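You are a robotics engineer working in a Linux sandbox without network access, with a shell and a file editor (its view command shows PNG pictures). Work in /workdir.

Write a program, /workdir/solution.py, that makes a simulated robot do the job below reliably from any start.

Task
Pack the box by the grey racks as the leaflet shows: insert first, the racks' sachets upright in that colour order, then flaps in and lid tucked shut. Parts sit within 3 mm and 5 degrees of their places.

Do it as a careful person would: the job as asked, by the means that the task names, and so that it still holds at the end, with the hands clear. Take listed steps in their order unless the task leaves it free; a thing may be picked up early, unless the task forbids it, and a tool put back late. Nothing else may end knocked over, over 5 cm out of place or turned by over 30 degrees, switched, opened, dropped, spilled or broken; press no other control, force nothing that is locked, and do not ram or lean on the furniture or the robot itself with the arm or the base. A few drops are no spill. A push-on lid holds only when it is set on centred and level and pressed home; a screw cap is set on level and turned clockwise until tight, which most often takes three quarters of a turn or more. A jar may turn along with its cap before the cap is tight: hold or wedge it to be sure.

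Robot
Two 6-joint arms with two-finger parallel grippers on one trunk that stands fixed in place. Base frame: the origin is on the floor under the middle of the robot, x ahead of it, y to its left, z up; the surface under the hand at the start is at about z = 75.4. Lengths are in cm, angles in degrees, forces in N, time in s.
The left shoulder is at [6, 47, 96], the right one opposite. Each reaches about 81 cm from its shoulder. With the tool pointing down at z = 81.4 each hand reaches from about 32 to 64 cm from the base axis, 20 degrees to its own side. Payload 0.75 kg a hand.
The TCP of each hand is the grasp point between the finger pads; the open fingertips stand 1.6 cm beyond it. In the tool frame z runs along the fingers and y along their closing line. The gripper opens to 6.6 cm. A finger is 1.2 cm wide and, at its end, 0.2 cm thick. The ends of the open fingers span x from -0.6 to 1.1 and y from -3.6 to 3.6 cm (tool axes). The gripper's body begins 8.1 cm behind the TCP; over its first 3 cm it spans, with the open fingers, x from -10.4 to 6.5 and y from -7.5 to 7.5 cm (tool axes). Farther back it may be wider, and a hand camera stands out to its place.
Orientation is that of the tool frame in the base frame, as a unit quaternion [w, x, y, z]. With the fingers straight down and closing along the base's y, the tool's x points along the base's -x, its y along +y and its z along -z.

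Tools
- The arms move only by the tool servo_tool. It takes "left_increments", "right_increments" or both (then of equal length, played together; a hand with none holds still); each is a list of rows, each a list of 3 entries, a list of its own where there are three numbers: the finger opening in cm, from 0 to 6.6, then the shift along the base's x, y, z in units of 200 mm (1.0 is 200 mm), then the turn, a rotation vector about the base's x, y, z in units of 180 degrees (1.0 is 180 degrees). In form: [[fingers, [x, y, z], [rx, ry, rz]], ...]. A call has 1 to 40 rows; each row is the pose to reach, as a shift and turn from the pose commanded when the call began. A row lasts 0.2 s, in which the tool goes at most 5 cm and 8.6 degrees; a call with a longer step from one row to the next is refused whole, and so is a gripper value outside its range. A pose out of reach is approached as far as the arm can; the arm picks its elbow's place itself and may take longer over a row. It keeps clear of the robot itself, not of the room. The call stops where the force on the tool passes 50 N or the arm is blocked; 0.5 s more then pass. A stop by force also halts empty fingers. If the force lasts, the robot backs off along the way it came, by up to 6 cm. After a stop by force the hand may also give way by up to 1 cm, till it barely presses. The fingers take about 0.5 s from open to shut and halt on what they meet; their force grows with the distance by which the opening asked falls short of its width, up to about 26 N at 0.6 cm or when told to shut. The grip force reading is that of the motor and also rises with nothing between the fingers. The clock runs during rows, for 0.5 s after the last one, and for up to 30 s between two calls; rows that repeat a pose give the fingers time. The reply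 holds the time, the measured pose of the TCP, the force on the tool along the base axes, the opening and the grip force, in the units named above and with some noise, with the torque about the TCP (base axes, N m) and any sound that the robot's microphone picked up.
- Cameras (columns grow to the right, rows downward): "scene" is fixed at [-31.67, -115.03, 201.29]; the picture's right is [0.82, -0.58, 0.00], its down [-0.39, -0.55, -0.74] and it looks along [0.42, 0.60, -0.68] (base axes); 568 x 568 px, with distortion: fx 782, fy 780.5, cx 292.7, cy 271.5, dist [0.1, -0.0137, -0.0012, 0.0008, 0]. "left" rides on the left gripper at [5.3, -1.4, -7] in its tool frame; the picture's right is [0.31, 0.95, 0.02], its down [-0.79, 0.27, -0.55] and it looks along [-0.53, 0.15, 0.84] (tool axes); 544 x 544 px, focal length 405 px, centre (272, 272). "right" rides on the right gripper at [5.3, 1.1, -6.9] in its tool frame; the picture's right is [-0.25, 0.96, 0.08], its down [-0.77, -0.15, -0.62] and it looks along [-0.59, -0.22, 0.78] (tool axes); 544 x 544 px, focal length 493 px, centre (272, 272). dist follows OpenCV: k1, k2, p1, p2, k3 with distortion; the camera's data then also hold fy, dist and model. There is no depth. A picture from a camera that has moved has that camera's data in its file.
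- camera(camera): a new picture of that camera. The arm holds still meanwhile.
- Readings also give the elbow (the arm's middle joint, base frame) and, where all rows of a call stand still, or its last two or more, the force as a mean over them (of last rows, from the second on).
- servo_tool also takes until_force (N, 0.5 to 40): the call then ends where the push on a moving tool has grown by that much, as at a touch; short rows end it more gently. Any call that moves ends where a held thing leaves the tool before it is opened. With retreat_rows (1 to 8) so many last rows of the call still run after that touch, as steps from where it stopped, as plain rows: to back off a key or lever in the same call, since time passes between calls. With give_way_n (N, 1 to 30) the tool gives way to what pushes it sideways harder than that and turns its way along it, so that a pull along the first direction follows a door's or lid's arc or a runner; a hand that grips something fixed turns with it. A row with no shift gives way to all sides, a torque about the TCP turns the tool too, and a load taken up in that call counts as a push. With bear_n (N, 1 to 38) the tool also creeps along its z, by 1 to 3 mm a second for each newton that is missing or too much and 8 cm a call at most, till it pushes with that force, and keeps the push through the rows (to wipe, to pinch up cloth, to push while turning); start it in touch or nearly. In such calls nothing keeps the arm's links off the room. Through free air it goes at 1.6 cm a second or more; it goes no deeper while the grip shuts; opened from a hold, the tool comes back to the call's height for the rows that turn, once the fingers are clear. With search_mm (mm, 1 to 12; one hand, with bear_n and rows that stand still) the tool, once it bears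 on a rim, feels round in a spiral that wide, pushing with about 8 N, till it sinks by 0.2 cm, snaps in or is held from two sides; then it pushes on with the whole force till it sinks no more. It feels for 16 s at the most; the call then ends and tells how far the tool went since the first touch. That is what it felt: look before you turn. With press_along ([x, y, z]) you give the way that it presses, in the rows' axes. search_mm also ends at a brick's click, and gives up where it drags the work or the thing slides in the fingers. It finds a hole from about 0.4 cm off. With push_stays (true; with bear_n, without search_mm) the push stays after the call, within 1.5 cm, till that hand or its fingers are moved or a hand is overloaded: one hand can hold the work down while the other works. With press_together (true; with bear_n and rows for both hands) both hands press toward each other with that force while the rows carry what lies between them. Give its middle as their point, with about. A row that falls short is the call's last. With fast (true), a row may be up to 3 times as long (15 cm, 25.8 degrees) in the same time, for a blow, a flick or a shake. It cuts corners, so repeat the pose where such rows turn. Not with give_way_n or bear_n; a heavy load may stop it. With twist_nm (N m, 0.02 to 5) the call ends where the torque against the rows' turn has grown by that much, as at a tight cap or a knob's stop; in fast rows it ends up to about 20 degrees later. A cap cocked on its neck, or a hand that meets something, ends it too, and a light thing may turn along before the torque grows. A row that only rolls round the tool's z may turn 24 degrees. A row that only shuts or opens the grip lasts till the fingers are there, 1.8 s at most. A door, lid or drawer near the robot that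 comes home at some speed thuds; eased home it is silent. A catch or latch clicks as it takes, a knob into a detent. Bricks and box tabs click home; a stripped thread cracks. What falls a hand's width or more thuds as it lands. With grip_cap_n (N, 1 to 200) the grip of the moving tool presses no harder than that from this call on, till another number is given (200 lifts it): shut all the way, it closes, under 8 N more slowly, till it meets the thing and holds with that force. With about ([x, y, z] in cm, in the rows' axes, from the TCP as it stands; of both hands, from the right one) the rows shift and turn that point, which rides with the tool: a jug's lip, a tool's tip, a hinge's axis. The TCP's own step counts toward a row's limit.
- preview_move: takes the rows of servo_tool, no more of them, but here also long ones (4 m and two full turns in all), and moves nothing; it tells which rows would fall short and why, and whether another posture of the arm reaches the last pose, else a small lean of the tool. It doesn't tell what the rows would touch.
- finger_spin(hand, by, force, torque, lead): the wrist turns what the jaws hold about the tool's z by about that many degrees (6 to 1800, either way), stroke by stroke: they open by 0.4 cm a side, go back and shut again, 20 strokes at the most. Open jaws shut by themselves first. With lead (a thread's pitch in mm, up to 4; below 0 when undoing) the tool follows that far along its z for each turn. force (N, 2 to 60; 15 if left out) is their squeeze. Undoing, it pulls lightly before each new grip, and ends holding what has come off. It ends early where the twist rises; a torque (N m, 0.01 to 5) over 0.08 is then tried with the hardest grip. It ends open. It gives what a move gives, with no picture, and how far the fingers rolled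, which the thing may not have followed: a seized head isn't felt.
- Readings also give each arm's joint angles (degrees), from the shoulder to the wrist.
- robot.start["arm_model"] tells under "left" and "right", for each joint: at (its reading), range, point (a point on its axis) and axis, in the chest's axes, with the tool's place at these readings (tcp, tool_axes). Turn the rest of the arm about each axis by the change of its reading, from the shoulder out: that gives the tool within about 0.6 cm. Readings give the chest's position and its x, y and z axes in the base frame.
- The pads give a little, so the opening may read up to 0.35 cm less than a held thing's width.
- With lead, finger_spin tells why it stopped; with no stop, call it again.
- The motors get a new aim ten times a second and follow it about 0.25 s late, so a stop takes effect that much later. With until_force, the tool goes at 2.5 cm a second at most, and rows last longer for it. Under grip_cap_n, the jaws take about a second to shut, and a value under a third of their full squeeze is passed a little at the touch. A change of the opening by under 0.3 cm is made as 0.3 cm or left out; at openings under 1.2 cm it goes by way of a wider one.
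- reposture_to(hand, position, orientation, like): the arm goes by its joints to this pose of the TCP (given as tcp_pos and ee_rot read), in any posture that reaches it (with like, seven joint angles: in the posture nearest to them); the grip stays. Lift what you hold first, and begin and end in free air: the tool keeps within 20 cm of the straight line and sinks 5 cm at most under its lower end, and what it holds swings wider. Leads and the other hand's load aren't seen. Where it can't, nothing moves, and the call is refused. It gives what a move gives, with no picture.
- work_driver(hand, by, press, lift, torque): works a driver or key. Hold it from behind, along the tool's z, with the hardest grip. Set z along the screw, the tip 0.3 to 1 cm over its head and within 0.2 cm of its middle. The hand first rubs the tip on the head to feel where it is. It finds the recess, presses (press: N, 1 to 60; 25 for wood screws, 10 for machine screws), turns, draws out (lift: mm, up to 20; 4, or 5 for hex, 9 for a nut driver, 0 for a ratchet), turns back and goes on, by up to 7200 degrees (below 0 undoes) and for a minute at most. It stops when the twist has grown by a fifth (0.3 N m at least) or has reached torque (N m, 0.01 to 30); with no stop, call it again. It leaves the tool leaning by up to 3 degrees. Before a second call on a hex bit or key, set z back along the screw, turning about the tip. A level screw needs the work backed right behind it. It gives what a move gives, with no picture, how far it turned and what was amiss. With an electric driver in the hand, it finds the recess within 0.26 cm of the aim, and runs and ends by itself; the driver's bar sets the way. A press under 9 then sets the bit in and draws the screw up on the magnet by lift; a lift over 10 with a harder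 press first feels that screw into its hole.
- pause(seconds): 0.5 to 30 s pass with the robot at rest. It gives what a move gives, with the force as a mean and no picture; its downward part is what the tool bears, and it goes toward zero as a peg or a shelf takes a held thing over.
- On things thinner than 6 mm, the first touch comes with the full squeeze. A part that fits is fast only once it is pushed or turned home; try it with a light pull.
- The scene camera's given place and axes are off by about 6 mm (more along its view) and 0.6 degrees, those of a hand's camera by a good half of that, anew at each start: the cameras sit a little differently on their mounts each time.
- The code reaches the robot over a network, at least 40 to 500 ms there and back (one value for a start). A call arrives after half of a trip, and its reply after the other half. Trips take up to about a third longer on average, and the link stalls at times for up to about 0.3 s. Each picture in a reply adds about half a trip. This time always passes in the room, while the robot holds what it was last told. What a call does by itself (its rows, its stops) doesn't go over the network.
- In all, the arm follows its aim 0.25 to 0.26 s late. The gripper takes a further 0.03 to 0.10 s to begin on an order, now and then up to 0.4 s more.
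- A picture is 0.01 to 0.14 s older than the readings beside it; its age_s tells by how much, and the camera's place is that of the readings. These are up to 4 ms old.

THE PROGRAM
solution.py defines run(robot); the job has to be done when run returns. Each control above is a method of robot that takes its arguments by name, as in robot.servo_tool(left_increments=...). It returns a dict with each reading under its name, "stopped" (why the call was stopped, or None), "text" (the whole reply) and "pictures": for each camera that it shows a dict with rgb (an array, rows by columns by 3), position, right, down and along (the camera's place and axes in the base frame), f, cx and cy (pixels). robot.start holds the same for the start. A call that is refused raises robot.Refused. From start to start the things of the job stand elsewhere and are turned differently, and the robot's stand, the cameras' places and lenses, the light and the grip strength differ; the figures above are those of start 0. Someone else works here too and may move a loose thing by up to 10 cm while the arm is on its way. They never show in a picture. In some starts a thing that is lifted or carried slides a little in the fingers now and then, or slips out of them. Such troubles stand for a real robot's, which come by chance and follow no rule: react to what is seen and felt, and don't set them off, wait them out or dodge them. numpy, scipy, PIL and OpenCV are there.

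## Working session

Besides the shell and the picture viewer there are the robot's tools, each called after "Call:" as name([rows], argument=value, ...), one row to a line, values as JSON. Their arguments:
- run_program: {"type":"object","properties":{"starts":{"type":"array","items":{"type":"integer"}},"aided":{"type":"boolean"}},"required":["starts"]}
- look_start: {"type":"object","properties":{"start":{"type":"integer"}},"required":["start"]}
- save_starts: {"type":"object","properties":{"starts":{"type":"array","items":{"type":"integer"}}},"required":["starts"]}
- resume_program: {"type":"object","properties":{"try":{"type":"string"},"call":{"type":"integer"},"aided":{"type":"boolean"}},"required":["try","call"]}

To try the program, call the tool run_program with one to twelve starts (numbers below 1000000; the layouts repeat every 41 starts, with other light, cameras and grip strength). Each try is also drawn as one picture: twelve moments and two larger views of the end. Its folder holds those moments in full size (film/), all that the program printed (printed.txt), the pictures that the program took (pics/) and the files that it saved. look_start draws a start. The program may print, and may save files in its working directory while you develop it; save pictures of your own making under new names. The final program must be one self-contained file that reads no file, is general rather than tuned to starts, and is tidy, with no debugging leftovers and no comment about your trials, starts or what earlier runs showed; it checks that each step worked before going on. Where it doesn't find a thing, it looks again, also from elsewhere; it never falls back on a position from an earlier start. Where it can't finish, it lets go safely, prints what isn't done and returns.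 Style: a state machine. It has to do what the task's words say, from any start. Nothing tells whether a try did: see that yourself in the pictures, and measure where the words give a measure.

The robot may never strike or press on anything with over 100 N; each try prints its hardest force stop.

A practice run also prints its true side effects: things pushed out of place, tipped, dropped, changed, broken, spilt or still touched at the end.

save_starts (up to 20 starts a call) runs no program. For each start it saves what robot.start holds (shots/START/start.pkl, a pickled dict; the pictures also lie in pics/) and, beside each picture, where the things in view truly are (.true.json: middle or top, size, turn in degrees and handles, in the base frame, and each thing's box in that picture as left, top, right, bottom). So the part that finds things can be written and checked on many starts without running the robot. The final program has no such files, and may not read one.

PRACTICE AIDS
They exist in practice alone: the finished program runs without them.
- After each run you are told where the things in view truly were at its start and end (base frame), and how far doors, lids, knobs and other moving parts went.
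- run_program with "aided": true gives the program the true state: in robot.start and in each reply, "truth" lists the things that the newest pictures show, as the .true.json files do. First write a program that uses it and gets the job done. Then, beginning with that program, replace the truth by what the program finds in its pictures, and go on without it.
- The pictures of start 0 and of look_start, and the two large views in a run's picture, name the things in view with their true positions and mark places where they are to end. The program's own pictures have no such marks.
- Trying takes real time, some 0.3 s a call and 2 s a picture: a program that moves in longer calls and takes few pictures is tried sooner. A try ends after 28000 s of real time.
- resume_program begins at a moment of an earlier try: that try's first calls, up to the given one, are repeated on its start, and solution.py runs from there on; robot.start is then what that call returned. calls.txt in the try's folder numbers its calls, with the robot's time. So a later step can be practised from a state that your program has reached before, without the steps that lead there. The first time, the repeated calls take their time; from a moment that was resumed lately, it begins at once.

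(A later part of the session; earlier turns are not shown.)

```bash
cd /workdir && cat src/50_plan.py
```

```text
# ---------------------------------------------------------------- keeping clear
# What moves is a set of balls (x, y, z, radius); what stands is a list of rounded blocks.

FINGER_BALLS = np.array([[0.27, 0.2, 1.2, 0.5], [0.1, 0.5, 0, 0.9], [0, 0.9, -1.8, 1.5], [0, 1.5, -4.5, 2.2]])
BODY_BALLS = np.array([[0, 5.5, -9.5, 2.4], [0, -5.5, -9.5, 2.4], [0, 2, -9.3, 2.8], [0, -2, -9.3, 2.8],
                       [5.8, 0, -8.2, 2.9], [0, 0, -13.5, 4], [0, 0, -19, 4.5], [-5, 0, -12, 2.8], [-8.2, 0, -10.8, 3.1]])
PITCHES = range(20, 60, 5)
TUCK_OPENING, TUCK_AIM = 4.6, -4.72


def block(T, low, high, radius=0.0):
    return inv(T @ shift(*np.add(low, high) / 2)), np.subtract(high, low) / 2, radius


def placed(T, balls):
    return np.column_stack([apply(T, balls[:, :3]), balls[:, 3]])


def balls_at(points, radius=0.0):
    return np.insert(points, 3, radius, axis=1)


def hand_balls(opening):
    fingers = FINGER_BALLS + [0, opening / 2, 0, 0]
    return np.vstack([BODY_BALLS, fingers, fingers * [1, -1, 1, 1]])


def clearance(balls, blocks):
    """The least distance from the balls to the blocks; leading axes of balls stand for separate cases."""
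    least = np.full(balls.shape[:-2], np.inf)
    for to_block, half, radius in blocks:
        out = np.abs(apply(to_block, balls[..., :3])) - half
        distance = norm(np.maximum(out, 0)) + np.minimum(out.max(-1), 0) - radius
        least = np.minimum(least, (distance - balls[..., 3]).min(-1))
    return least


def lack(value, wanted):
    return np.maximum(wanted - value, 0) ** 2


def scaled(T, scale):
    return moved(T, (scale - 1) * T[:3, 3])


def tips_at(T, yaw, pitch, depth=0.0):
    """The tool pose that puts the middle of the fingertips this far below T's origin."""
    return T @ shift(z=-depth) @ pointing(yaw, pitch) @ shift(*-FINGERTIPS)


def finger_depth(thickness, pitch):
    """How deep the middle of the fingertips lies below the level at which a finger has grown so thick."""
    return (thickness - 0.23) / 0.43 * np.cos(np.radians(pitch + 11.5)) - 0.49 * np.sin(np.radians(pitch))


def between(A, B, step=1.5):
    by, turn = gap(A, B)
    count = int(max(norm(by) / step, norm(turn) / (5 * step))) + 1
    return [moved(A, part * by, part * turn) for part in np.arange(1, count + 1) / count]


def along(poses, step=1.5):
    return [T for A, B in zip(poses, poses[1:]) for T in between(A, B, step)]


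def lid_block(box, scale, angle):
    return block(box @ scaled(lid_pose(angle), scale), scale * np.array([-11.8, -7, -0.8]), scale * np.array([0, 7, 0.1]))


def box_balls(scale, lid_angle):
    rim = np.vstack([lattice([-BOX_X, BOX_X], np.linspace(-7, 7, 7), 2), lattice(np.linspace(-4, 4.5, 5), [-7, 7], 2),
                     lattice(np.linspace(-4, 4.5, 5), [-8.2, 8.2], 8.7)])
    lid = apply(lid_pose(lid_angle), lattice([-4, -7, -10.2], np.linspace(-7, 7, 5), 0))
    return balls_at(scale * np.vstack([rim, lid]))


class Closing:
    """The tool poses for closing a box. Places are nominal and in the box's axes."""

    RIGHT_TURN = rot_x(25) @ pointing(-15, 35)
    FLANK = (1.2, -1.15, -0.55)

    def __init__(self, box, scale):
        self.box, self.scale = box, scale
        self.line = np.clip(3 - box[1, 3], -1, 3)    # along which the two hands work against each other

    def touch(self, place, turn, point):
        """The tool pose with this turn that puts a point of the tool at the place."""
        return self.box @ shift(*self.scale * np.array(place)) @ turn @ inv(shift(*point))

    def straddle(self, hand, place, opening, lean, pitch):
        """One finger behind the other, the near one at the place, the hand leaning toward the robot."""
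        turn = rot_y(-lean) @ pointing(-90 * SIDE[hand], pitch)
        return self.touch(place, turn, (0.76, -SIDE[hand] * opening / 2, 1.6))

    def flap(self, hand, y, z):
        """Shut fingertips by the flap on the hand's own side."""
        if hand == "left":
            return self.straddle(hand, (-2.6, y + np.clip(z - 7.1, 0, 0.7), z), 0, 15, 30)
        return self.touch((-3, -y, z), self.RIGHT_TURN, (0.76, 0, 1.6))

    def flap_sweep(self, hand):
        return [self.flap(hand, y, z) for y, z in ((7.8, 7.4), (7.1, 8.0), (6.3, 7.8), (5.8, 7.2), (5.7, 6.4))]

    def hook(self, angle, radius=7.0, y=6.9):
        """The open left hand, its far finger behind the side edge of the lid at this angle."""
        turn = pointing(-90 - np.clip(yaw_of(self.box) - 5, 0, 20), 42)
        return self.touch(apply(lid_pose(angle), [-radius, y, 0]), turn, (0, 3.3, -1))

    def drawing(self, opening, lean, z=6.7, y=5.8):
        """The left hand's near finger on its flap and the far one behind the lid."""
        return self.straddle("left", (-1.4, y, z), opening, lean, 20)

    def over_lid(self, y, z):
        return self.touch((-1.5, -y, z), self.RIGHT_TURN, FINGERTIPS)

    def astride(self, x, z, lean, opening=TUCK_OPENING, aside=0.0):
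        """The right hand's near finger before the tuck flap and the far one over the lid."""
        return self.straddle("right", (x, self.line - 1.2 - aside, z), opening, lean, 38)

    def backstop(self, yaw, behind, aside=0.0, above=0.0):
        """The left hand's shut fingers, their flank by the lid's hinge."""
        return self.touch(LID_HINGE + (behind, self.line + aside, above), pointing(yaw, 40), self.FLANK)

    def extremes(self):
        return {"left": [self.hook(127), self.backstop(-95, 2)],
                "right": [self.flap("right", 10, 11), self.astride(-7.4, 13, 9), self.astride(-4.8, 6.6, 0)]}


class Planner:
    """Chooses where the box should stand, how it gets there and how steeply each part is held."""

    SLIDE_COST = 6

    def __init__(self, scene):
        self.arms, self.scale, self.leaflet = scene.rig.arms, scene.world.scale, scene.leaflet_block()
        self.solid, self.standing = (scene.part_blocks(headroom) + [self.leaflet] for headroom in (0, 9))
        self.front = min(scene.where(rack)[0, 3] for rack in scene.racks.values()) - 2.5
        self.angles, self.filled = scene.angles, scene.filled()
        self.outline = box_balls(self.scale, self.angles["lid"])

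    def box_grip(self, box, hand, above=0.0):
        """The tool pose that pinches the box's front wall, or a flap if sachets leave no room behind the wall."""
        side = SIDE[hand]
        if self.filled:
            flap = scaled(shift(0, side * BOX_Y, BOX_Z), self.scale) @ rot_x(side * (90 - self.angles[hand]))
            return tips_at(box @ flap, 0, 25, -1 - above)
        return tips_at(box @ scaled(shift(-5.15, side, BOX_Z), self.scale), -90 * side, 20, 2 - above)

    def strain(self, hand, poses, blocks):
        """How badly these tool poses lack reach or room."""
        reach = min(self.arms[hand].slack_in_reach(T) for T in poses)
        room = clearance(np.vstack([placed(T, BODY_BALLS) for T in poses]), blocks)
        return 3 * lack(reach, 2.3) + 100 * lack(reach, 0.5) + 2 * lack(room, 2.0)

    def pitch_for(self, hand, source, target, box):
        """The best pitch for taking a part from source to target, and its cost."""
        blocks = [self.leaflet, lid_block(box, self.scale, self.angles["lid"])]
        costs = [self.strain(hand, [tips_at(T, 0, pitch, depth) for T in (source, target) for depth in (1, -9)], blocks)
                 + ((pitch - 20) / 18) ** 2 for pitch in PITCHES]
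        return PITCHES[np.argmin(costs)], min(costs)

    def backstop_yaw(self, box):
        """The more the fingers come from behind, the less the box can wedge them upward."""
        closing, best = Closing(box, self.scale), min(-108, -90 - yaw_of(box))
        return min(np.arange(best, -65, 4), key=lambda yaw: ((yaw - best) / 40) ** 2
                   + self.strain("left", [closing.backstop(yaw, 4)], [self.leaflet]))

    def slide(self, box, goal, hands):
        """The hand and the poses by which the box is best slid to the goal, and the cost."""
        by, turn = gap(box, goal)
        outline, options = self.outline, []
        wanted = min(1.5, clearance(placed(box, outline), self.solid))
        for x, y, part in itertools.product((0.5, 0, 1), (0.5, 0, 1), (0.5, 0, 1)):
            route = [box, moved(box, by * [x, y, 0], part * turn), goal]
            way = along(route, 2)
            room = clearance(np.array([placed(T, outline) for T in way]), self.solid).min()
            options.append((3 * lack(room, wanted) + 100 * lack(room, wanted - 1.3) + 0.02 * len(way), route, way))
            if room >= wanted:
                break
        cost, route, way = min(options, key=lambda option: option[0])
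        grips = {hand: [self.box_grip(T, hand) for T in [box @ shift(z=5)] + way] for hand in hands}
        strain, _, hand = min((self.strain(hand, grips[hand], [self.leaflet]), -SIDE[hand] * box[1, 3], hand) for hand in hands)
        return hand, route[1:], cost + strain

    def work_cost(self, box, stages):
        """How awkward the work is with the box here. Later stages cost at most what sliding it once more does.

        Each stage lists moves (hand, source, target in the box); closing the box follows as the last."""
        costs = [[self.pitch_for(hand, source, box @ target, box)[1] for hand, source, target in moves] for moves in stages]
        closing = sum(self.strain(hand, poses, [self.leaflet]) for hand, poses in Closing(box, self.scale).extremes().items())
        now, *later = [max(each) + 0.1 * sum(each) for each in costs] + [0.5 * closing]
        return now + np.minimum(later, self.SLIDE_COST + 3).sum()

    def standing_cost(self, outlines):
        room = clearance(outlines, self.standing)
        return (2 * lack(room, 1.8) + 100 * lack(room, 0.5) + 0.2 * lack(clearance(outlines, [self.leaflet]), 4)
                + 0.5 * lack(outlines[..., 0].min(-1), self.front))

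    def candidates(self, box, moves):
        """Poses for the box that have room and seem within reach, the likeliest first, each with its cost so far."""
        tools = [(hand, tips_at(target, 0, 35, -9)) for hand, _, target in moves]
        tools = tools or [(hand, T) for hand, poses in Closing(np.eye(4), self.scale).extremes().items() for T in poses]
        spots, found = lattice(np.arange(28, 58), np.arange(-16, 25), box[2, 3]), []
        for yaw in range(-60, 76, 5):
            cost = self.standing_cost(placed(rot_z(yaw), self.outline) + balls_at(spots)[:, None])
            cost += (yaw / 35) ** 2 + 0.03 * norm(spots - box[:3, 3])
            slacks = [self.arms[hand].slack(spots + apply(rot_z(yaw) @ T, self.arms[hand].wrist)) for hand, T in tools]
            guess = cost + 0.4 * lack(np.min(slacks, axis=0), 4.5)
            found += [(guess[i], cost[i], pose((0, 0, yaw), spots[i])) for i in np.argsort(guess)[[0, 1, 3, 6, 10, 16, 25]]]
        return [item[1:] for item in sorted(found, key=lambda item: item[0])[:70]]

    def place_for(self, box, stages, hands, gain):
        """The hand and the route that bring the box to a good place, or None if that doesn't gain so much."""
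        least = min(self.standing_cost(placed(box, self.outline)), 10) + (yaw_of(box) / 35) ** 2
        least, best = least + self.work_cost(box, stages) - gain, None
        for cost, goal in self.candidates(box, sum(stages, [])) if least > 0 else ():
            if cost < least:
                cost += self.work_cost(goal, stages)
            if cost < least:
                hand, route, more = self.slide(box, goal, hands)
                if cost + more < least:
                    least, best = cost + more, (hand, route)
        return best
```

```bash
cd /workdir && cat src/60_scene.py
```

```text
# ---------------------------------------------------------------- the scene

@dataclass
class Sighting:
    """A pose as a camera saw it, so that it gains from all that is learnt of the arm later."""
    hand: str
    joints: np.ndarray
    seen: np.ndarray


@dataclass(eq=False)
class Sachet:
    hand: str
    hue: float
    sighting: Sighting
    rack_slot: int
    colour: str = None
    slot: int = None
    status: str = "racked"        # then "held", "set" and "packed", or "lost"
    offset: tuple = (0.0, 0.0)    # of its top edge from where it belongs, along and across the slot
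    retaken: int = 0


OCTAHEDRON = 1.25 * np.vstack([np.eye(3), -np.eye(3)])


class Scene:
    """Knows where everything is, looks at it and takes the hands safely past it."""

    def __init__(self, rig):
        self.rig, self.world = rig, rig.world
        self.racks, self.sachets, self.known = {}, [], set()
        self.leaflet = self.insert_in_box = None
        self.loads = {hand: np.zeros((0, 4)) for hand in HANDS}
        self.farther = 0        # views are varied by this distance after trouble
        self.stage = "empty"    # of the box; then "open", "folded" and "lowered"
        self.angles = {"lid": LID_OPEN, "left": FLAP_OPEN, "right": FLAP_OPEN}
        self.evidence = {part: 1.5 * np.exp(-np.square(OPEN_ANGLES - angle) / 8) for part, angle in self.angles.items()}

    @property
    def box(self):
        return self.world.thing("box")

    def filled(self):
        return sum(sachet.status in ("set", "packed") for sachet in self.sachets)

    def shape(self, name):
        if name == "insert":
            return INSERT
        if self.stage == "lowered":
            return COVERED_BOX
        parts = hinged_parts(*self.angles.values())
        return box_shape(parts[:1] if self.stage == "folded" else parts, self.stage == "empty", self.filled())

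    def in_box(self, T):
        return self.box @ scaled(T, self.world.scale)

    def where(self, sighting, height=0.0):
        """A sighting as an upright pose at this nominal height."""
        T = self.world.unview(sighting, sighting.seen)
        return pose((0, 0, yaw_of(T)), (*T[:2, 3], self.world.table + height * self.world.scale))

    def top_of(self, sachet):
        return self.where(sachet.sighting, RACK_FLOOR + SACHET_HEIGHT)

    def leaflet_foot(self):
        """The leaflet's pose and its own scale, which follows from its standing on the table."""
        eye, T = self.world.camera(self.leaflet)[:3, 3], self.world.unview(self.leaflet, self.leaflet.seen)
        stretch = (eye[2] - self.world.table) / (eye[2] - T[2, 3])
        return pose((0, 0, yaw_of(T)), eye + stretch * (T[:3, 3] - eye)), stretch * self.world.scale

    # -- what is in the way

    def leaflet_block(self):
        foot, scale = self.leaflet_foot()
        return block(foot @ rot_y(LEAFLET_LEAN), (0, -LEAFLET_Y * scale, 0), (4, LEAFLET_Y * scale, LEAFLET_TOP * scale))

    def part_blocks(self, headroom=0.0):
        """The racks and the parts that stand outside the box, with room above them for the fingers if wanted."""
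        blocks = [block(self.where(rack), (-4, -7.8, 0), (4, 7.8, 3)) for rack in self.racks.values()]
        half = 1.3 if headroom else 0.3
        blocks += [block(self.top_of(sachet), (-4.7, -half, -6), (4.7, half, headroom))
                   for sachet in self.sachets if sachet.status == "racked"]
        if "insert" in self.known:
            blocks.append(block(self.world.thing("insert"), (-5, -6.8, 0), (5, 6.8, 2.8 + headroom)))
        return blocks

    def hand_blocks(self, hand):
        return [block(shift(*ball[:3]), (0, 0, 0), (0, 0, 0), ball[3] + 1)
                for ball in placed(self.world.hand(hand), self.balls(hand))]

    def obstacles(self, hand):
        scale, table = self.world.scale, block(shift(z=self.world.table), (0, -90, -9), (90, 90, 0))
        blocks = self.part_blocks() + self.hand_blocks(OTHER[hand]) + [table]
        if self.leaflet:
            blocks.append(self.leaflet_block())
        if "box" in self.known:
            blocks += [block(self.box, scale * np.array([-5.3, -8.2, 0]), scale * np.array([5.3, 8.2, 8.8])),
                       lid_block(self.box, scale, self.angles["lid"])]
        else:
            blocks.append(block(shift(z=self.world.table), (28, -20, 0), (70, 25, 18)))
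        return blocks

    def balls(self, hand):
        return np.vstack([hand_balls(self.rig.arms[hand].width), self.loads[hand]])

    def travel(self, hand, goal, *then, **how):
        """Take a hand to the goal by the clearest of several ways, then straight through further poses."""
        self.rig.bend_wrist(hand)
        here, arm, balls, blocks = self.world.hand(hand), self.rig.arms[hand], self.balls(hand), self.obstacles(hand)
        pitch = -np.degrees(np.arcsin((here[2, 0] + goal[2, 0]) / 2))
        yaw = np.mean([wrap(yaw_of(T) + 50 * SIDE[hand]) for T in (here, goal)]) - 50 * SIDE[hand]
        middle = shift(*(here[:3, 3] + goal[:3, 3]) / 2) @ pointing(yaw, pitch)
        routes = [[middle, goal]]
        for rise, back in itertools.product((0, 4, 9, 15), (0, 6, 12)):
            top = max(here[2, 3], goal[2, 3]) + rise
            first, half, last = (moved(T, (0, 0, top - T[2, 3])) for T in (here, middle, goal))
            near = min(here[0, 3], goal[0, 3]) - back / 2
            routes += [[first, moved(half, (-back, 0, 0)), last, goal],
                       [first, *(moved(T, (near - T[0, 3], 0, 0)) for T in (first, half, last)), last, goal]]

        def cost(route):
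            way = along([here] + route)
            room = clearance(np.array([placed(T, balls) for T in way]), blocks)
            lifted = (route[0][2, 3] - max(here[2, 3], goal[2, 3])).clip(0) * bool(len(self.loads[hand]))
            return lack(room, 1.6).sum() + 0.03 * len(way) + 0.12 * lifted + 10 * lack(min(map(arm.slack_in_reach, way)), 0.7)

        for route in sorted(routes, key=cost)[:4]:
            swept = np.vstack([placed(T, balls) for T in along([here] + route)])
            clear = cost(route) < 50 and clearance(swept, self.hand_blocks(OTHER[hand])) > -1.5
            if clear and self.rig.path(hand, route, 16) is not None:
                if cost(route) > 3: note('  TIGHT travel', hand, float(cost(route)))  #D
                return self.rig.move(hand, *route, *then, **how)
        raise Trouble(f"the {hand} hand finds no way")

    def park(self, hand):
        y = self.where(self.racks[hand])[1, 3] + SIDE[hand] * 8
        self.travel(hand, shift(25, y, 104) @ pointing(0, 0), opening=None if len(self.loads[hand]) else 6.6)

    # -- looking

    def aimed(self, hand, target, distance, heading, pitch):
        """The tool pose whose camera sees the target between the fingers, along this heading."""
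        mount, midline = self.rig.arms[hand].mount, lattice(0.9, 0, np.arange(1.6, -3, -0.1))
        eye, (_, down, ahead) = mount[:3, 3], apply(inv(mount), midline).T
        ray = unit(midline[np.argmax(down > -0.13 * ahead)] - eye)
        x, y, _ = apply(pointing(0, pitch), ray)
        turn = pointing(heading - np.degrees(np.arctan2(y, x)), pitch)
        return shift(*target - apply(turn, eye + distance * ray)) @ turn

    def face(self, hand, target, views, avoid=()):
        """Take the first of the views (distance, heading, pitch) that has room and is within reach."""
        blocks, arm = self.obstacles(hand) + list(avoid), self.rig.arms[hand]
        poses = [self.aimed(hand, target, distance + self.farther, *turns) for distance, *turns in views]
        costs = [lack(clearance(placed(T, hand_balls(6.6)), blocks), 2) + lack(arm.slack_in_reach(T), 2) + 0.02 * i
                 for i, T in enumerate(poses)]
        for i in np.argsort(costs):
            joints = self.world.joints_for(hand, poses[i], arm.joints) if costs[i] < 2.5 else None
            if joints is not None and abs(joints[Arm.WRIST_BEND]) > 14:
                return self.travel(hand, poses[i], opening=6.6)
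        raise Trouble(f"the {hand} hand has no room for a view")

    def look(self, hand):
        return self.past_other_hand(self.rig.look(hand))

    def past_other_hand(self, picture):
        other = OTHER[picture.hand]
        balls = placed(inv(self.world.camera(picture)) @ self.world.hand(other), hand_balls(self.rig.arms[other].width))
        return picture.without(*(ball[:3] + ball[3] * OCTAHEDRON for ball in balls if ball[2] > 2 * ball[3]))

    def follow_hinges(self, picture):
        """Follow the angles of the open lid and flaps over the last few pictures: once pushed, they stay bent back."""
        expected, _, cov = self.world.expect("box", picture)
        fit = fit_shape(picture, self.shape("box"), expected, cov)
        for (part, evidence), outlines in zip(self.evidence.items(), OPEN_PARTS):
            supports = [edge_support(picture, outline, fit.pose) for outline in outlines]
            if fit.support > 0.55 and supports[evidence.argmax()]:
                evidence[:] = 0.7 * evidence + supports
            if abs(OPEN_ANGLES[evidence.argmax()] - self.angles[part]) > 3:
                self.angles[part] = OPEN_ANGLES[evidence.argmax()]
                if part == 'lid' or self.stage != 'folded': note('  HINGE', part, self.angles[part])  #D

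    def spot(self, name, picture, reach=0.0, turn=40):
        """Learn a thing's place from a picture, searching within reach if it has moved. Gives the shape that fits."""
        world, known_box = self.world, name == "box" and name in self.known
        if known_box and self.stage != "lowered":
            self.follow_hinges(picture)
        shape = self.shape(name)
        if known_box and world.measure(name, picture, shape, 0.74 if reach else 0.6):
            return shape
        if known_box and self.stage != "lowered" and world.measure(name, picture, BARE_BOX, 0.74):
            return BARE_BOX
        if not reach:
            return None
        fit, quality = search_shape(picture, shape, world.view(picture, world.thing(name)),
                                    (reach, reach, 0, 0, 0, turn), PAST_INSERT if name == "insert" else None)
        note('  search', name, float(quality))  #D
        if quality < 0.66:
            return None
        if name not in self.known or not world.measure(name, picture, shape, fit.support - 0.06, (3, 2, 1.2), fit.pose):
            world.put(name, world.unview(picture, fit.pose), 3)
            if name in self.known and not world.measure(name, picture, shape, 0.66, (3, 2, 1.2), fit.pose):
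                return None
        return shape

    def locate(self, name, hand, distance=27, heading=0, pitch=-5):
        """Look at the box or the insert until it is where it was expected, in the middle of the picture."""
        height, misses = 7 if name == "box" else 1.5, 0
        for _ in range(6):
            before = self.world.thing(name)
            aside = [(0, 0), (0, 0), (0, 8), (0, -8), (-8, 0), (8, 0)][misses]
            views = itertools.product(distance + 7 * bool(misses) + np.array([0, 4, -3, 8]),
                                      heading - SIDE[hand] * np.array([0, 25, 50]), pitch + np.array([0, 10, 20, 30]))
            self.face(hand, before[:3, 3] + (*aside, height), views)
            if not self.spot(name, self.look(hand), 12):
                misses += 1
            elif norm(gap(before, self.world.thing(name))[0]) < 2.5 and not misses:
                return self.world.thing(name)
            else:
                misses = 0
        raise Trouble(f"the {name} can't be seen")

    def find_rack(self, hand, guess, slots=range(5)):
        """Look round a guess for a rack with sachets in these slots, until it is seen whole between the fingers."""
        for x, y in ((0, 0), (0, 9), (0, -9), (8, 0), (-7, 0), (7, 10), (7, -10)):
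            place, spans = np.array([guess[0] + x, guess[1] + y, self.world.table]), (15, 12, 0, 0, 0, 45)
            self.travel(hand, shift(*place + (-12, 0, 31)) @ pointing(0, -8), opening=6.6)
            for looks in range(4):
                picture = self.look(hand)
                if "box" in self.known:
                    picture.cover(apply(self.world.view(picture, self.box), BARE_BOX.points))
                seen, quality = search_rack(picture, self.world.view(picture, shift(*place)), spans, slots)
                before, place = place, self.where(Sighting(hand, picture.joints, seen))[:3, 3]
                note('  rack', hand, float(quality), place)  #D
                if quality < 0.55 or norm(place[:2] - guess[:2]) > 22:
                    break
                if looks and quality > 0.68 and norm(place - before) < 1.6:
                    self.racks[hand] = Sighting(hand, picture.joints, seen)
                    return place
                spans = (6, 7, 0, 0, 0, 45)
                self.face(hand, place + (0, 0, 4), itertools.product((34, 38), (0, -SIDE[hand] * 20), (-8, 4, 16)))
        raise Trouble(f"the {hand} rack can't be found")

    def find(self, name, hands, guess):
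        """Search for the box or the insert round a guess until two pictures agree."""
        world, turn = self.world, 180 if name == "box" else 90
        for aside, hand in itertools.product(((0, 0), (-6, 0), (6, 0), (0, 8), (0, -8)), hands):
            world.put(name, shift(*guess + (*aside, 0)), 3)
            self.park(OTHER[hand])
            for distance in (36, 30, 33):
                before = world.thing(name)
                views = itertools.product((distance, distance + 5), (0, -SIDE[hand] * 30), (-5, 8, 20))
                self.face(hand, before[:3, 3] + (0, 0, 5 if name == "box" else 1), views)
                if not self.spot(name, self.look(hand), 12, turn):
                    break
                by, turned = gap(before, world.thing(name))
                if distance != 36 and norm(by) < 2 and abs(wrap(turned[2], 2 * turn)) < 8:
                    self.known.add(name)
                    return hand
        raise Trouble(f"the {name} can't be found")

    def rack_views(self, hand, slots=range(5)):
        """The sachets that one view of a rack after the other shows, at a slant so that their faces are seen."""
        for heading, pitch in ((55, 5), (70, 12), (40, 15)):
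            rack = self.where(self.racks[hand])
            views = itertools.product((29, 33), yaw_of(rack) + SIDE[hand] * heading * np.array([-1, -0.7, 1]), [pitch])
            self.face(hand, rack[:3, 3] + (0, 0, 4), views)
            picture, found = self.look(hand), []
            seen, quality = search_rack(picture, self.world.view(picture, rack), (1.8, 1.2, 0, 0, 0, 5), slots)
            note('  rack', hand, float(quality), difference(self.world.view(picture, rack), seen))  #D
            if quality < 0.5:
                continue
            self.racks[hand] = Sighting(hand, picture.joints, seen)
            for slot, out in enumerate((0.5, 0, 0, 0, -0.5)):
                seat, spans = seen @ rack_seat(slot) @ shift(y=out), (2.7, 1.1 + abs(out), 0, 0, 0, 8)
                T, quality = max((search_sachet(picture, hue, seat, spans) for hue in HUES.values()), key=lambda m: m[1])
                hue, _ = hue_at(picture, apply(T, SACHET_BORDER))
                note('  sachet', hand, slot, float(quality), float(hue)); mark(picture, T)  #D
                if quality > 0.25:
                    found.append(Sachet(hand, hue, Sighting(hand, picture.joints, T), slot))
            yield found

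    def find_sachets(self, hand):
        for found in self.rack_views(hand):
            if len(found) == 5:
                return found
        raise Trouble(f"the {hand} rack doesn't show five sachets")

    def find_in_rack(self, wanted):
        """Look over a rack anew, in case it or its sachets have moved. Tells whether the wanted sachet is in it."""
        hand = wanted.hand
        sachets = [s for s in self.sachets if s.hand == hand and s.status == "racked" and s is not wanted] + [wanted]
        slots = [sachet.rack_slot for sachet in sachets]
        with suppress(Trouble):
            self.find_rack(hand, self.where(self.racks[hand])[:3, 3], slots)
        for found in self.rack_views(hand, slots):
            for sachet in sachets:
                alike = [seen for seen in found if same_colour(seen.hue, sachet.hue)]
                if alike:
                    seen = min(alike, key=lambda seen: abs(seen.rack_slot - sachet.rack_slot))
                    found.remove(seen)
                    sachet.sighting, sachet.rack_slot = seen.sighting, seen.rack_slot
            if alike:
                return True
        return False

    def view_leaflet(self, foot, point, heading, pitch):
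        views = [(distance, heading, pitch) for distance in (38, 34, 42)]
        self.face("right", apply(foot, on_leaflet(point * [0.8, 1] - [0, 5])), views)
        return self.look("right")

    def read_leaflet(self):
        """The colour order, from the icons in the corners of the leaflet's steps 3 to 7."""
        icons = np.array([[(1 - step % 4) * LEAFLET_CELL + 1.15, LEAFLET_ROWS[step // 4] - 1] for step in range(2, 7)])
        window, world = lattice(np.arange(-0.9, 1, 0.07), np.arange(-0.9, 1, 0.07), 0)[:, :2], self.world
        guess = shift(*self.where(self.racks["right"])[:3, 3] + (10, -10, 0))
        for aside, heading, pitch in ((0, 0, 35), (5, -10, 40), (-5, 10, 30), (0, -20, 35), (10, 0, 42), (-10, 0, 28)):
            picture, hues = self.view_leaflet(guess @ shift(y=aside), icons.mean(0), heading, pitch), {}
            fit, quality = search_shape(picture, LEAFLET, world.view(picture, guess), (7, 12, 3, 0, 0, 12), PAST_LEAFLET)
            note('  leaflet', float(quality)); mark(picture, fit.pose, LEAFLET)  #D
            if quality < 0.62:
                continue
            self.leaflet = Sighting("right", picture.joints, fit.pose)
            for looks_left in (3, 2, 1, 0):
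                for i, icon in enumerate(icons):
                    points = apply(fit.pose, on_leaflet(icon + window))
                    if fit.support > 0.62 and picture.shows(picture.project(points)).all():
                        hues.setdefault(i, icon_hue(picture, points))
                hidden = [icon for i, icon in enumerate(icons) if i not in hues]
                if not hidden or not looks_left:
                    break
                picture = self.view_leaflet(self.leaflet_foot()[0], hidden[0], heading, pitch)
                expected = world.view(picture, world.unview(self.leaflet, self.leaflet.seen))
                fit, _ = search_shape(picture, LEAFLET, expected, (0, 3, 3, 0, 0, 0), tries=3)
                note('  leaflet again', float(fit.support)); mark(picture, fit.pose, LEAFLET)  #D
            if not hidden:
                hues = [hues[i] for i in range(5)]
                order = name_colours(hues, 1)
                note('  icons', np.array(hues))  #D
                if all(same_colour(hue, HUES[name]) for hue, name in zip(hues, order)):
                    return order
        raise Trouble("the leaflet can't be read")
```

```bash
cd /workdir && cat src/40_arms.py
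```

```text
# ---------------------------------------------------------------- the robot

class Trouble(Exception):
    """A step did not work."""


class Arm:
    """One arm's kinematics, its readings and the play that friction gives its joints."""

    JOINTS, WRIST_BEND = [0, 1, 3, 4, 5, 6], 4

    def __init__(self, start, hand):
        model = start["arm_model"][hand]
        chest = pose(Rotation.from_matrix(np.transpose(start["chest axes"])).as_rotvec(degrees=True),
                     start["chest position"])
        self.hand = hand
        self.home = np.array(model["at"])[self.JOINTS]
        self.range = np.array(model["range"])[self.JOINTS] + (2.5, -2.5)
        self.points = apply(chest, model["point"])[self.JOINTS]
        self.axes = unit(np.array(model["axis"])[self.JOINTS] @ chest[:3, :3].T)
        self.tool = chest @ pose(Rotation.from_matrix(np.transpose(model["tool_axes"])).as_rotvec(degrees=True),
                                 model["tcp"])
        self.shoulder, elbow, wrist = self.points[[1, 2, 4]]
        upper, outward = elbow - self.shoulder, unit((wrist - self.shoulder) * (1, 1, 0))
        self.upper, self.fore = norm(upper), norm(wrist - elbow)
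        self.least_rise = np.arctan2(upper[2], upper @ outward) - np.radians(self.range[1, 1] - self.home[1])
        self.wrist = apply(inv(self.tool), wrist)
        self.lead = np.zeros(6)
        self.opening = float(np.clip(start[hand + "_gripper_width"], 0, 6.6))
        self.mount = None
        self.read(start)

    def read(self, reply):
        """Take the joint angles from a reply, sharpened by the finer reading of the tool's pose."""
        joints = np.array(reply[self.hand + "_joint angles"])[self.JOINTS]
        T, J = self.forward(joints, slopes=True)
        weights = np.array([50, 50, 50, 8, 8, 8])
        A = np.vstack([J * weights[:, None], 20 * np.eye(6)])
        b = np.r_[np.concatenate(gap(T, read_pose(reply, self.hand))) * weights, np.zeros(6)]
        self.joints = joints + np.linalg.lstsq(A, b, rcond=None)[0]
        self.width = reply[self.hand + "_gripper_width"]
        self.squeezes = reply[self.hand + "_grip_force"] > 2 and self.width > 0.03
        self.reading = read_pose(reply, self.hand)

    def forward(self, joints, slopes=False):
        T, axes, points = np.eye(4), [], []
        for axis, point, angle in zip(self.axes, self.points, joints - self.home):
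            axes.append(T[:3, :3] @ axis)
            points.append(apply(T, point))
            link = pose(axis * angle)
            link[:3, 3] = point - link[:3, :3] @ point
            T = T @ link
        T = T @ self.tool
        if not slopes:
            return T
        return T, np.hstack([np.radians(np.cross(axes, T[:3, 3] - points)), axes]).T

    def inverse(self, goal, joints):
        """The joint angles near the given ones that reach the goal, or None."""
        weights = np.array([1, 1, 1, 0.3, 0.3, 0.3])
        for _ in range(40):
            T, J = self.forward(joints, slopes=True)
            error, J = np.concatenate(gap(T, goal)) * weights, J * weights[:, None]
            if norm(error) < 0.003:
                return joints
            step = np.linalg.solve(J.T @ J + 1e-5 * np.eye(6), J.T @ error)
            joints = np.clip(joints + step * min(1, 15 / np.abs(step).max()), *self.range.T)
        return None

    def slack(self, wrist):
        """How much farther out the wrist could be, the upper arm pointing at it as nearly as the shoulder allows."""
        out, up = norm((wrist - self.shoulder)[..., :2]), wrist[..., 2] - self.shoulder[2]
        rise = np.maximum(np.arctan2(up, out), self.least_rise)
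        return self.fore - np.hypot(out - self.upper * np.cos(rise), up - self.upper * np.sin(rise))

    def slack_in_reach(self, T):
        return self.slack(apply(T, self.wrist))

    def within_reach(self, T, pivot, slack):
        """The tool pose T, leant about the pivot by up to 20 degrees if the arm's reach demands it."""
        axis = unit(np.cross(apply(T, self.wrist) - pivot, self.shoulder - pivot))
        for _ in range(100):
            if self.slack_in_reach(T) > slack:
                break
            T = pose(0.2 * axis, pivot) @ shift(*-pivot) @ T
        return T

    def play(self, T):
        """How far each joint's aim must lead before it moves; the shoulder's grows with its load."""
        out = norm((apply(T, self.wrist) - self.shoulder)[:2])
        return np.array([0.07, max(0.4, 0.0235 * out), 0.35, 0.15, 0.15, 0.05])

    def aims(self, path):
        """Aims that lead each joint through the path of joint angles in spite of its play and its lag."""
        at, lead, step, aims = self.joints, self.lead, np.zeros(6), []
        for joints in path:
            if ((np.abs(step) > 2) & (step * (joints - at) < 0)).any():
                aims += [at + lead] * 2
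            step = joints - at
            goes = (np.abs(step) > 0.08) | (step * lead > 1e-4)
            lead = np.where(goes, np.sign(step) * self.play(self.forward(joints)), lead)
            if not aims and np.abs(lead - self.lead).max() > 0.5:
                aims.append(at + lead)
            at = np.where(goes, joints, at)
            aims.append(at + lead)
        return aims, lead


class World:
    """A Kalman filter over the arms' errors, the table's height, the scale and the things' places."""

    WOBBLE = np.array([0.07, 0.07, 0.05, 0.2, 0.2, 0.2])
    THINGS = ("box", "insert")

    def __init__(self, arms):
        self.arms = arms
        priors = {"table": ([75.2], [1.0]), "scale": ([1.0], [0.025])}
        for hand in HANDS:
            priors[hand, "joints"] = np.zeros(6), [0.6, 1.0, 1.2, 1.5, 2.5, 3.5]
            priors[hand, "base"] = np.zeros(3), [0.3, 0.3, 0.3]
            priors[hand, "wobble"] = np.zeros(6), self.WOBBLE
        for name in self.THINGS:
            priors[name] = np.zeros(3), [1, 1, 1]
        ends = np.cumsum([len(mean) for mean, _ in priors.values()])
        self.part = {key: slice(end - len(priors[key][0]), end) for key, end in zip(priors, ends)}
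        self.x = np.concatenate([mean for mean, _ in priors.values()])
        self.P = spread(*np.concatenate([sigma for _, sigma in priors.values()]))

    @property
    def scale(self):
        return self.x[self.part["scale"]][0]

    @property
    def table(self):
        return self.x[self.part["table"]][0]

    def thing(self, name, x=None):
        x = self.x if x is None else x
        px, py, yaw = x[self.part[name]]
        return pose((0, 0, yaw), (px, py, x[self.part["table"]][0]))

    def hand(self, hand, joints=None, x=None):
        """The true pose of a hand's tool."""
        x, arm = self.x if x is None else x, self.arms[hand]
        T = arm.forward((arm.joints if joints is None else joints) + x[self.part[hand, "joints"]])
        wobble = x[self.part[hand, "wobble"]]
        return moved(T, x[self.part[hand, "base"]] + wobble[:3], wobble[3:])

    def joints_for(self, hand, T, near):
        """The joint readings at which a hand is truly at T, or None."""
        offsets, base, wobble = (self.x[self.part[hand, key]] for key in ("joints", "base", "wobble"))
        arm, T = self.arms[hand], moved(T, -base - wobble[:3], -wobble[3:])
        joints = arm.inverse(arm.within_reach(T, apply(T, FINGERTIPS), 0.15), near + offsets)
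        return None if joints is None else joints - offsets

    def camera(self, picture, x=None):
        return self.hand(picture.hand, picture.joints, x) @ self.arms[picture.hand].mount

    def view(self, picture, T, x=None):
        """The pose T in a picture's camera axes, in nominal lengths."""
        x = self.x if x is None else x
        seen = inv(self.camera(picture, x)) @ T
        seen[:3, 3] /= x[self.part["scale"]][0]
        return seen

    def unview(self, picture, seen):
        T = seen.copy()
        T[:3, 3] *= self.scale
        return self.camera(picture) @ T

    def fade(self, key, keep, sigmas):
        part = self.part[key]
        self.P[part, :] *= keep
        self.P[:, part] *= keep
        self.P[part, part] += spread(*sigmas)

    def hand_went(self, hand, distance):
        keep = np.exp(-distance / 25)
        self.x[self.part[hand, "wobble"]] *= keep
        self.fade((hand, "wobble"), keep, self.WOBBLE * np.sqrt(1 - keep ** 2))

    def put(self, name, T, doubt):
        """Take a thing to be about at T, whatever was known of it."""
        self.x[self.part[name]] = T[0, 3], T[1, 3], yaw_of(T)
        self.fade(name, 0, (doubt, doubt, 5 * doubt))

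    def loosen(self, name, doubt):
        self.fade(name, 1, (doubt, doubt, 5 * doubt))

    def expect(self, name, picture):
        """A thing's expected pose in a picture, its slopes by the state and its covariance."""
        expected = self.view(picture, self.thing(name))
        A = np.zeros((6, len(self.x)))
        for key in ("table", "scale", name, *((picture.hand, k) for k in ("joints", "base", "wobble"))):
            for i in range(len(self.x))[self.part[key]]:
                x = self.x.copy()
                x[i] += 1e-3
                A[:, i] = difference(expected, self.view(picture, self.thing(name, x), x)) / 1e-3
        return expected, A, A @ self.P @ A.T + spread(0.03, 0.03, 0.04, 0.2, 0.2, 0.1)

    def measure(self, name, picture, shape, least=0.6, widths=(8, 5, 3, 2, 1.2), start=None):
        """Fit a thing in a picture and learn from it if the fit is good. Gives the fit, or None."""
        expected, A, cov = self.expect(name, picture)
        fit = fit_shape(picture, shape, expected, cov, widths, start)
        if fit.support < least or fit.change @ np.linalg.solve(cov, fit.change) > 60:
            return None
        gain = self.P @ A.T @ np.linalg.inv(cov)
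        self.x += gain @ fit.change
        self.P -= gain @ (cov - fit.cov) @ gain.T
        self.P = (self.P + self.P.T) / 2
        return fit


class Rig:
    """Moves the hands to true poses and takes their pictures."""

    def __init__(self, robot):
        self.robot = robot
        self.arms = {hand: Arm(robot.start, hand) for hand in HANDS}
        self.world = World(self.arms)

    def look(self, hand):
        arm = self.arms[hand]
        raw = self.robot.camera(camera=hand)["pictures"][hand]
        picture = Picture(raw, hand, arm.joints)
        if arm.mount is None:
            axes = Rotation.from_matrix(np.column_stack([raw["right"], raw["down"], raw["along"]]))
            given = inv(arm.reading) @ pose(axes.as_rotvec(degrees=True), raw["position"])
            arm.mount = camera_on_hand(picture, given, arm.width)
            if arm.mount is None:
                raise Trouble(f"the {hand} camera doesn't show its fingers")
        for piece in FINGER_PIECES:
            for corners in both_sides([np.add(piece, [0, arm.width / 2, 0])]):
                picture.cover(apply(inv(arm.mount), corners))
        return picture

    def path(self, hand, poses, speed):
        """Joint angles, one set a row, along straight lines through the poses; None if out of reach."""
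        here, joints, path = self.world.hand(hand), self.arms[hand].joints, []
        for goal in poses:
            by, turn = gap(here, goal)
            rows = int(np.ceil(max(norm(by) / (0.2 * speed), norm(turn) / min(7.0, 0.6 * speed + 1), 1e-6)))
            for part in np.arange(1, rows + 1) / rows:
                joints = self.world.joints_for(hand, moved(here, part * by, part * turn), joints)
                if joints is None:
                    return None
                path.append(joints)
            here = goal
        return path

    def go(self, hand, *poses, **how):
        return self.go_both({hand: poses}, **how)

    def go_both(self, routes, speed=16.0, opening=None, rest=1, touching=False, **options):
        """Take each hand through its poses. Gives the reason if the robot stopped early."""
        aimed, leads, before = {}, {}, {}
        for hand, poses in routes.items():
            arm, path = self.arms[hand], self.path(hand, poses, speed)
            if path is None:
                raise Trouble(f"a place is out of the {hand} hand's reach")
            aims, leads[hand] = arm.aims(path)
            aimed[hand] = self.within_row_limits(arm, [arm.joints + arm.lead] + aims)
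            before[hand] = arm.joints
            arm.opening = arm.opening if opening is None else float(opening)
        length = max(len(aims) for aims in aimed.values()) + rest
        stopped = None
        for first in range(0, length - 1, 40):
            rows = {}
            for hand, aims in aimed.items():
                arm = self.arms[hand]
                base, *goals = [arm.forward(aims[min(i, len(aims) - 1)]) for i in range(first, min(first + 41, length))]
                rows[hand + "_increments"] = [[arm.opening, (by / 20).tolist(), (turn / 180).tolist()]
                                              for by, turn in (gap(base, goal) for goal in goals)]
            reply = self.robot.servo_tool(**rows, **options)
            for arm in self.arms.values():
                arm.read(reply)
            stopped = reply["stopped"] or ("a row fell short" if "hand out of reach" in reply["text"] else None)
            if stopped:
                break
        for hand, aims in aimed.items():
            arm = self.arms[hand]
            behind, play = aims[-1] - arm.joints, arm.play(arm.reading)
            went = arm.joints - before[hand]
            if stopped:
                arm.lead = np.zeros(6)
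            elif touching:
                arm.lead = behind
            else:
                far = np.ptp(aims, axis=0) > 2 * play + 0.5
                slid = np.abs(went) > np.where(np.sign(went) * behind > -0.3 * play, 0.12, 0.3)
                arm.lead = np.select([far, slid], [leads[hand], np.sign(went) * play], behind).clip(-play, play)
            self.world.hand_went(hand, np.abs(went).max())
        return stopped

    @staticmethod
    def within_row_limits(arm, aims):
        out = aims[:1]
        for a, b in zip(aims, aims[1:]):
            by, turn = gap(arm.forward(a), arm.forward(b))
            out += list(np.linspace(a, b, int(max(norm(by) / 4.6, norm(turn) / 8.0, np.abs(b - a).max() / 15)) + 2)[1:])
        return out

    def move(self, hand, *poses, **how):
        stopped = self.go(hand, *poses, **how)
        if stopped:
            raise Trouble(f"the {hand} hand was stopped: {stopped}")

    def bend_wrist(self, hand):
        """Bend a wrist that is straight or bent backward the usual way, lest the next path turn it over."""
        arm = self.arms[hand]
        if arm.joints[Arm.WRIST_BEND] < 4:
            like = np.r_[arm.joints[:3], 0, 12, wrap(arm.joints[3] + arm.joints[5])]
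            turn = np.roll(Rotation.from_matrix(arm.forward(like)[:3, :3]).as_quat(), 1)
            arm.read(self.robot.reposture_to(hand=hand, position=(arm.reading[:3, 3] + (0, 0, 3)).tolist(),
                                             orientation=turn.tolist(), like=np.insert(like, 2, 0).tolist()))
            arm.lead = np.zeros(6)
            note('  BENT', hand, like, arm.joints)  #D

    def lift(self, hand, height, **how):
        """Raise a hand; one that was pressing on something takes more than one go."""
        goal = moved(self.world.hand(hand), (0, 0, height))
        for _ in range(4):
            self.move(hand, goal, **how)
            if goal[2, 3] - self.world.hand(hand)[2, 3] < 0.3 + 0.1 * height:
                return
            note('  RELIFT', float(height), float(goal[2, 3] - self.world.hand(hand)[2, 3]))  #D

    def settle(self, hand, goal, within, hop=1.4):
        """Come down on the goal, and again from above until the hand is there: short steps are followed poorly.

        Part of each miss is chance, so only part of it is made up for. Gives the last miss."""
        aim, held_up = goal, 0
        for hops in range(7):
            self.move(hand, *[moved(aim, (0, 0, hop))] * (hops > 0), aim, speed=4.5, rest=0)
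            by, _ = gap(goal, self.world.hand(hand))
            aim, miss = moved(goal, 0.35 * by.clip(-0.5, 0.5) * (1, 1, hops > 0)), apply(rot_z(-yaw_of(goal)), by)
            note('  settle', hand[0], hops, miss)  #D
            held_up += miss[2] > 0.7
            if held_up == 2 or (np.abs(miss) < np.multiply(within, 1 + 0.12 * hops)).all():
                break
        return miss

    def grip(self, hand, opening, **options):
        """Work the fingers with the arm at rest. Gives the opening that they reach."""
        self.go(hand, opening=opening, rest=3, touching=True, **options)
        return self.arms[hand].width
```

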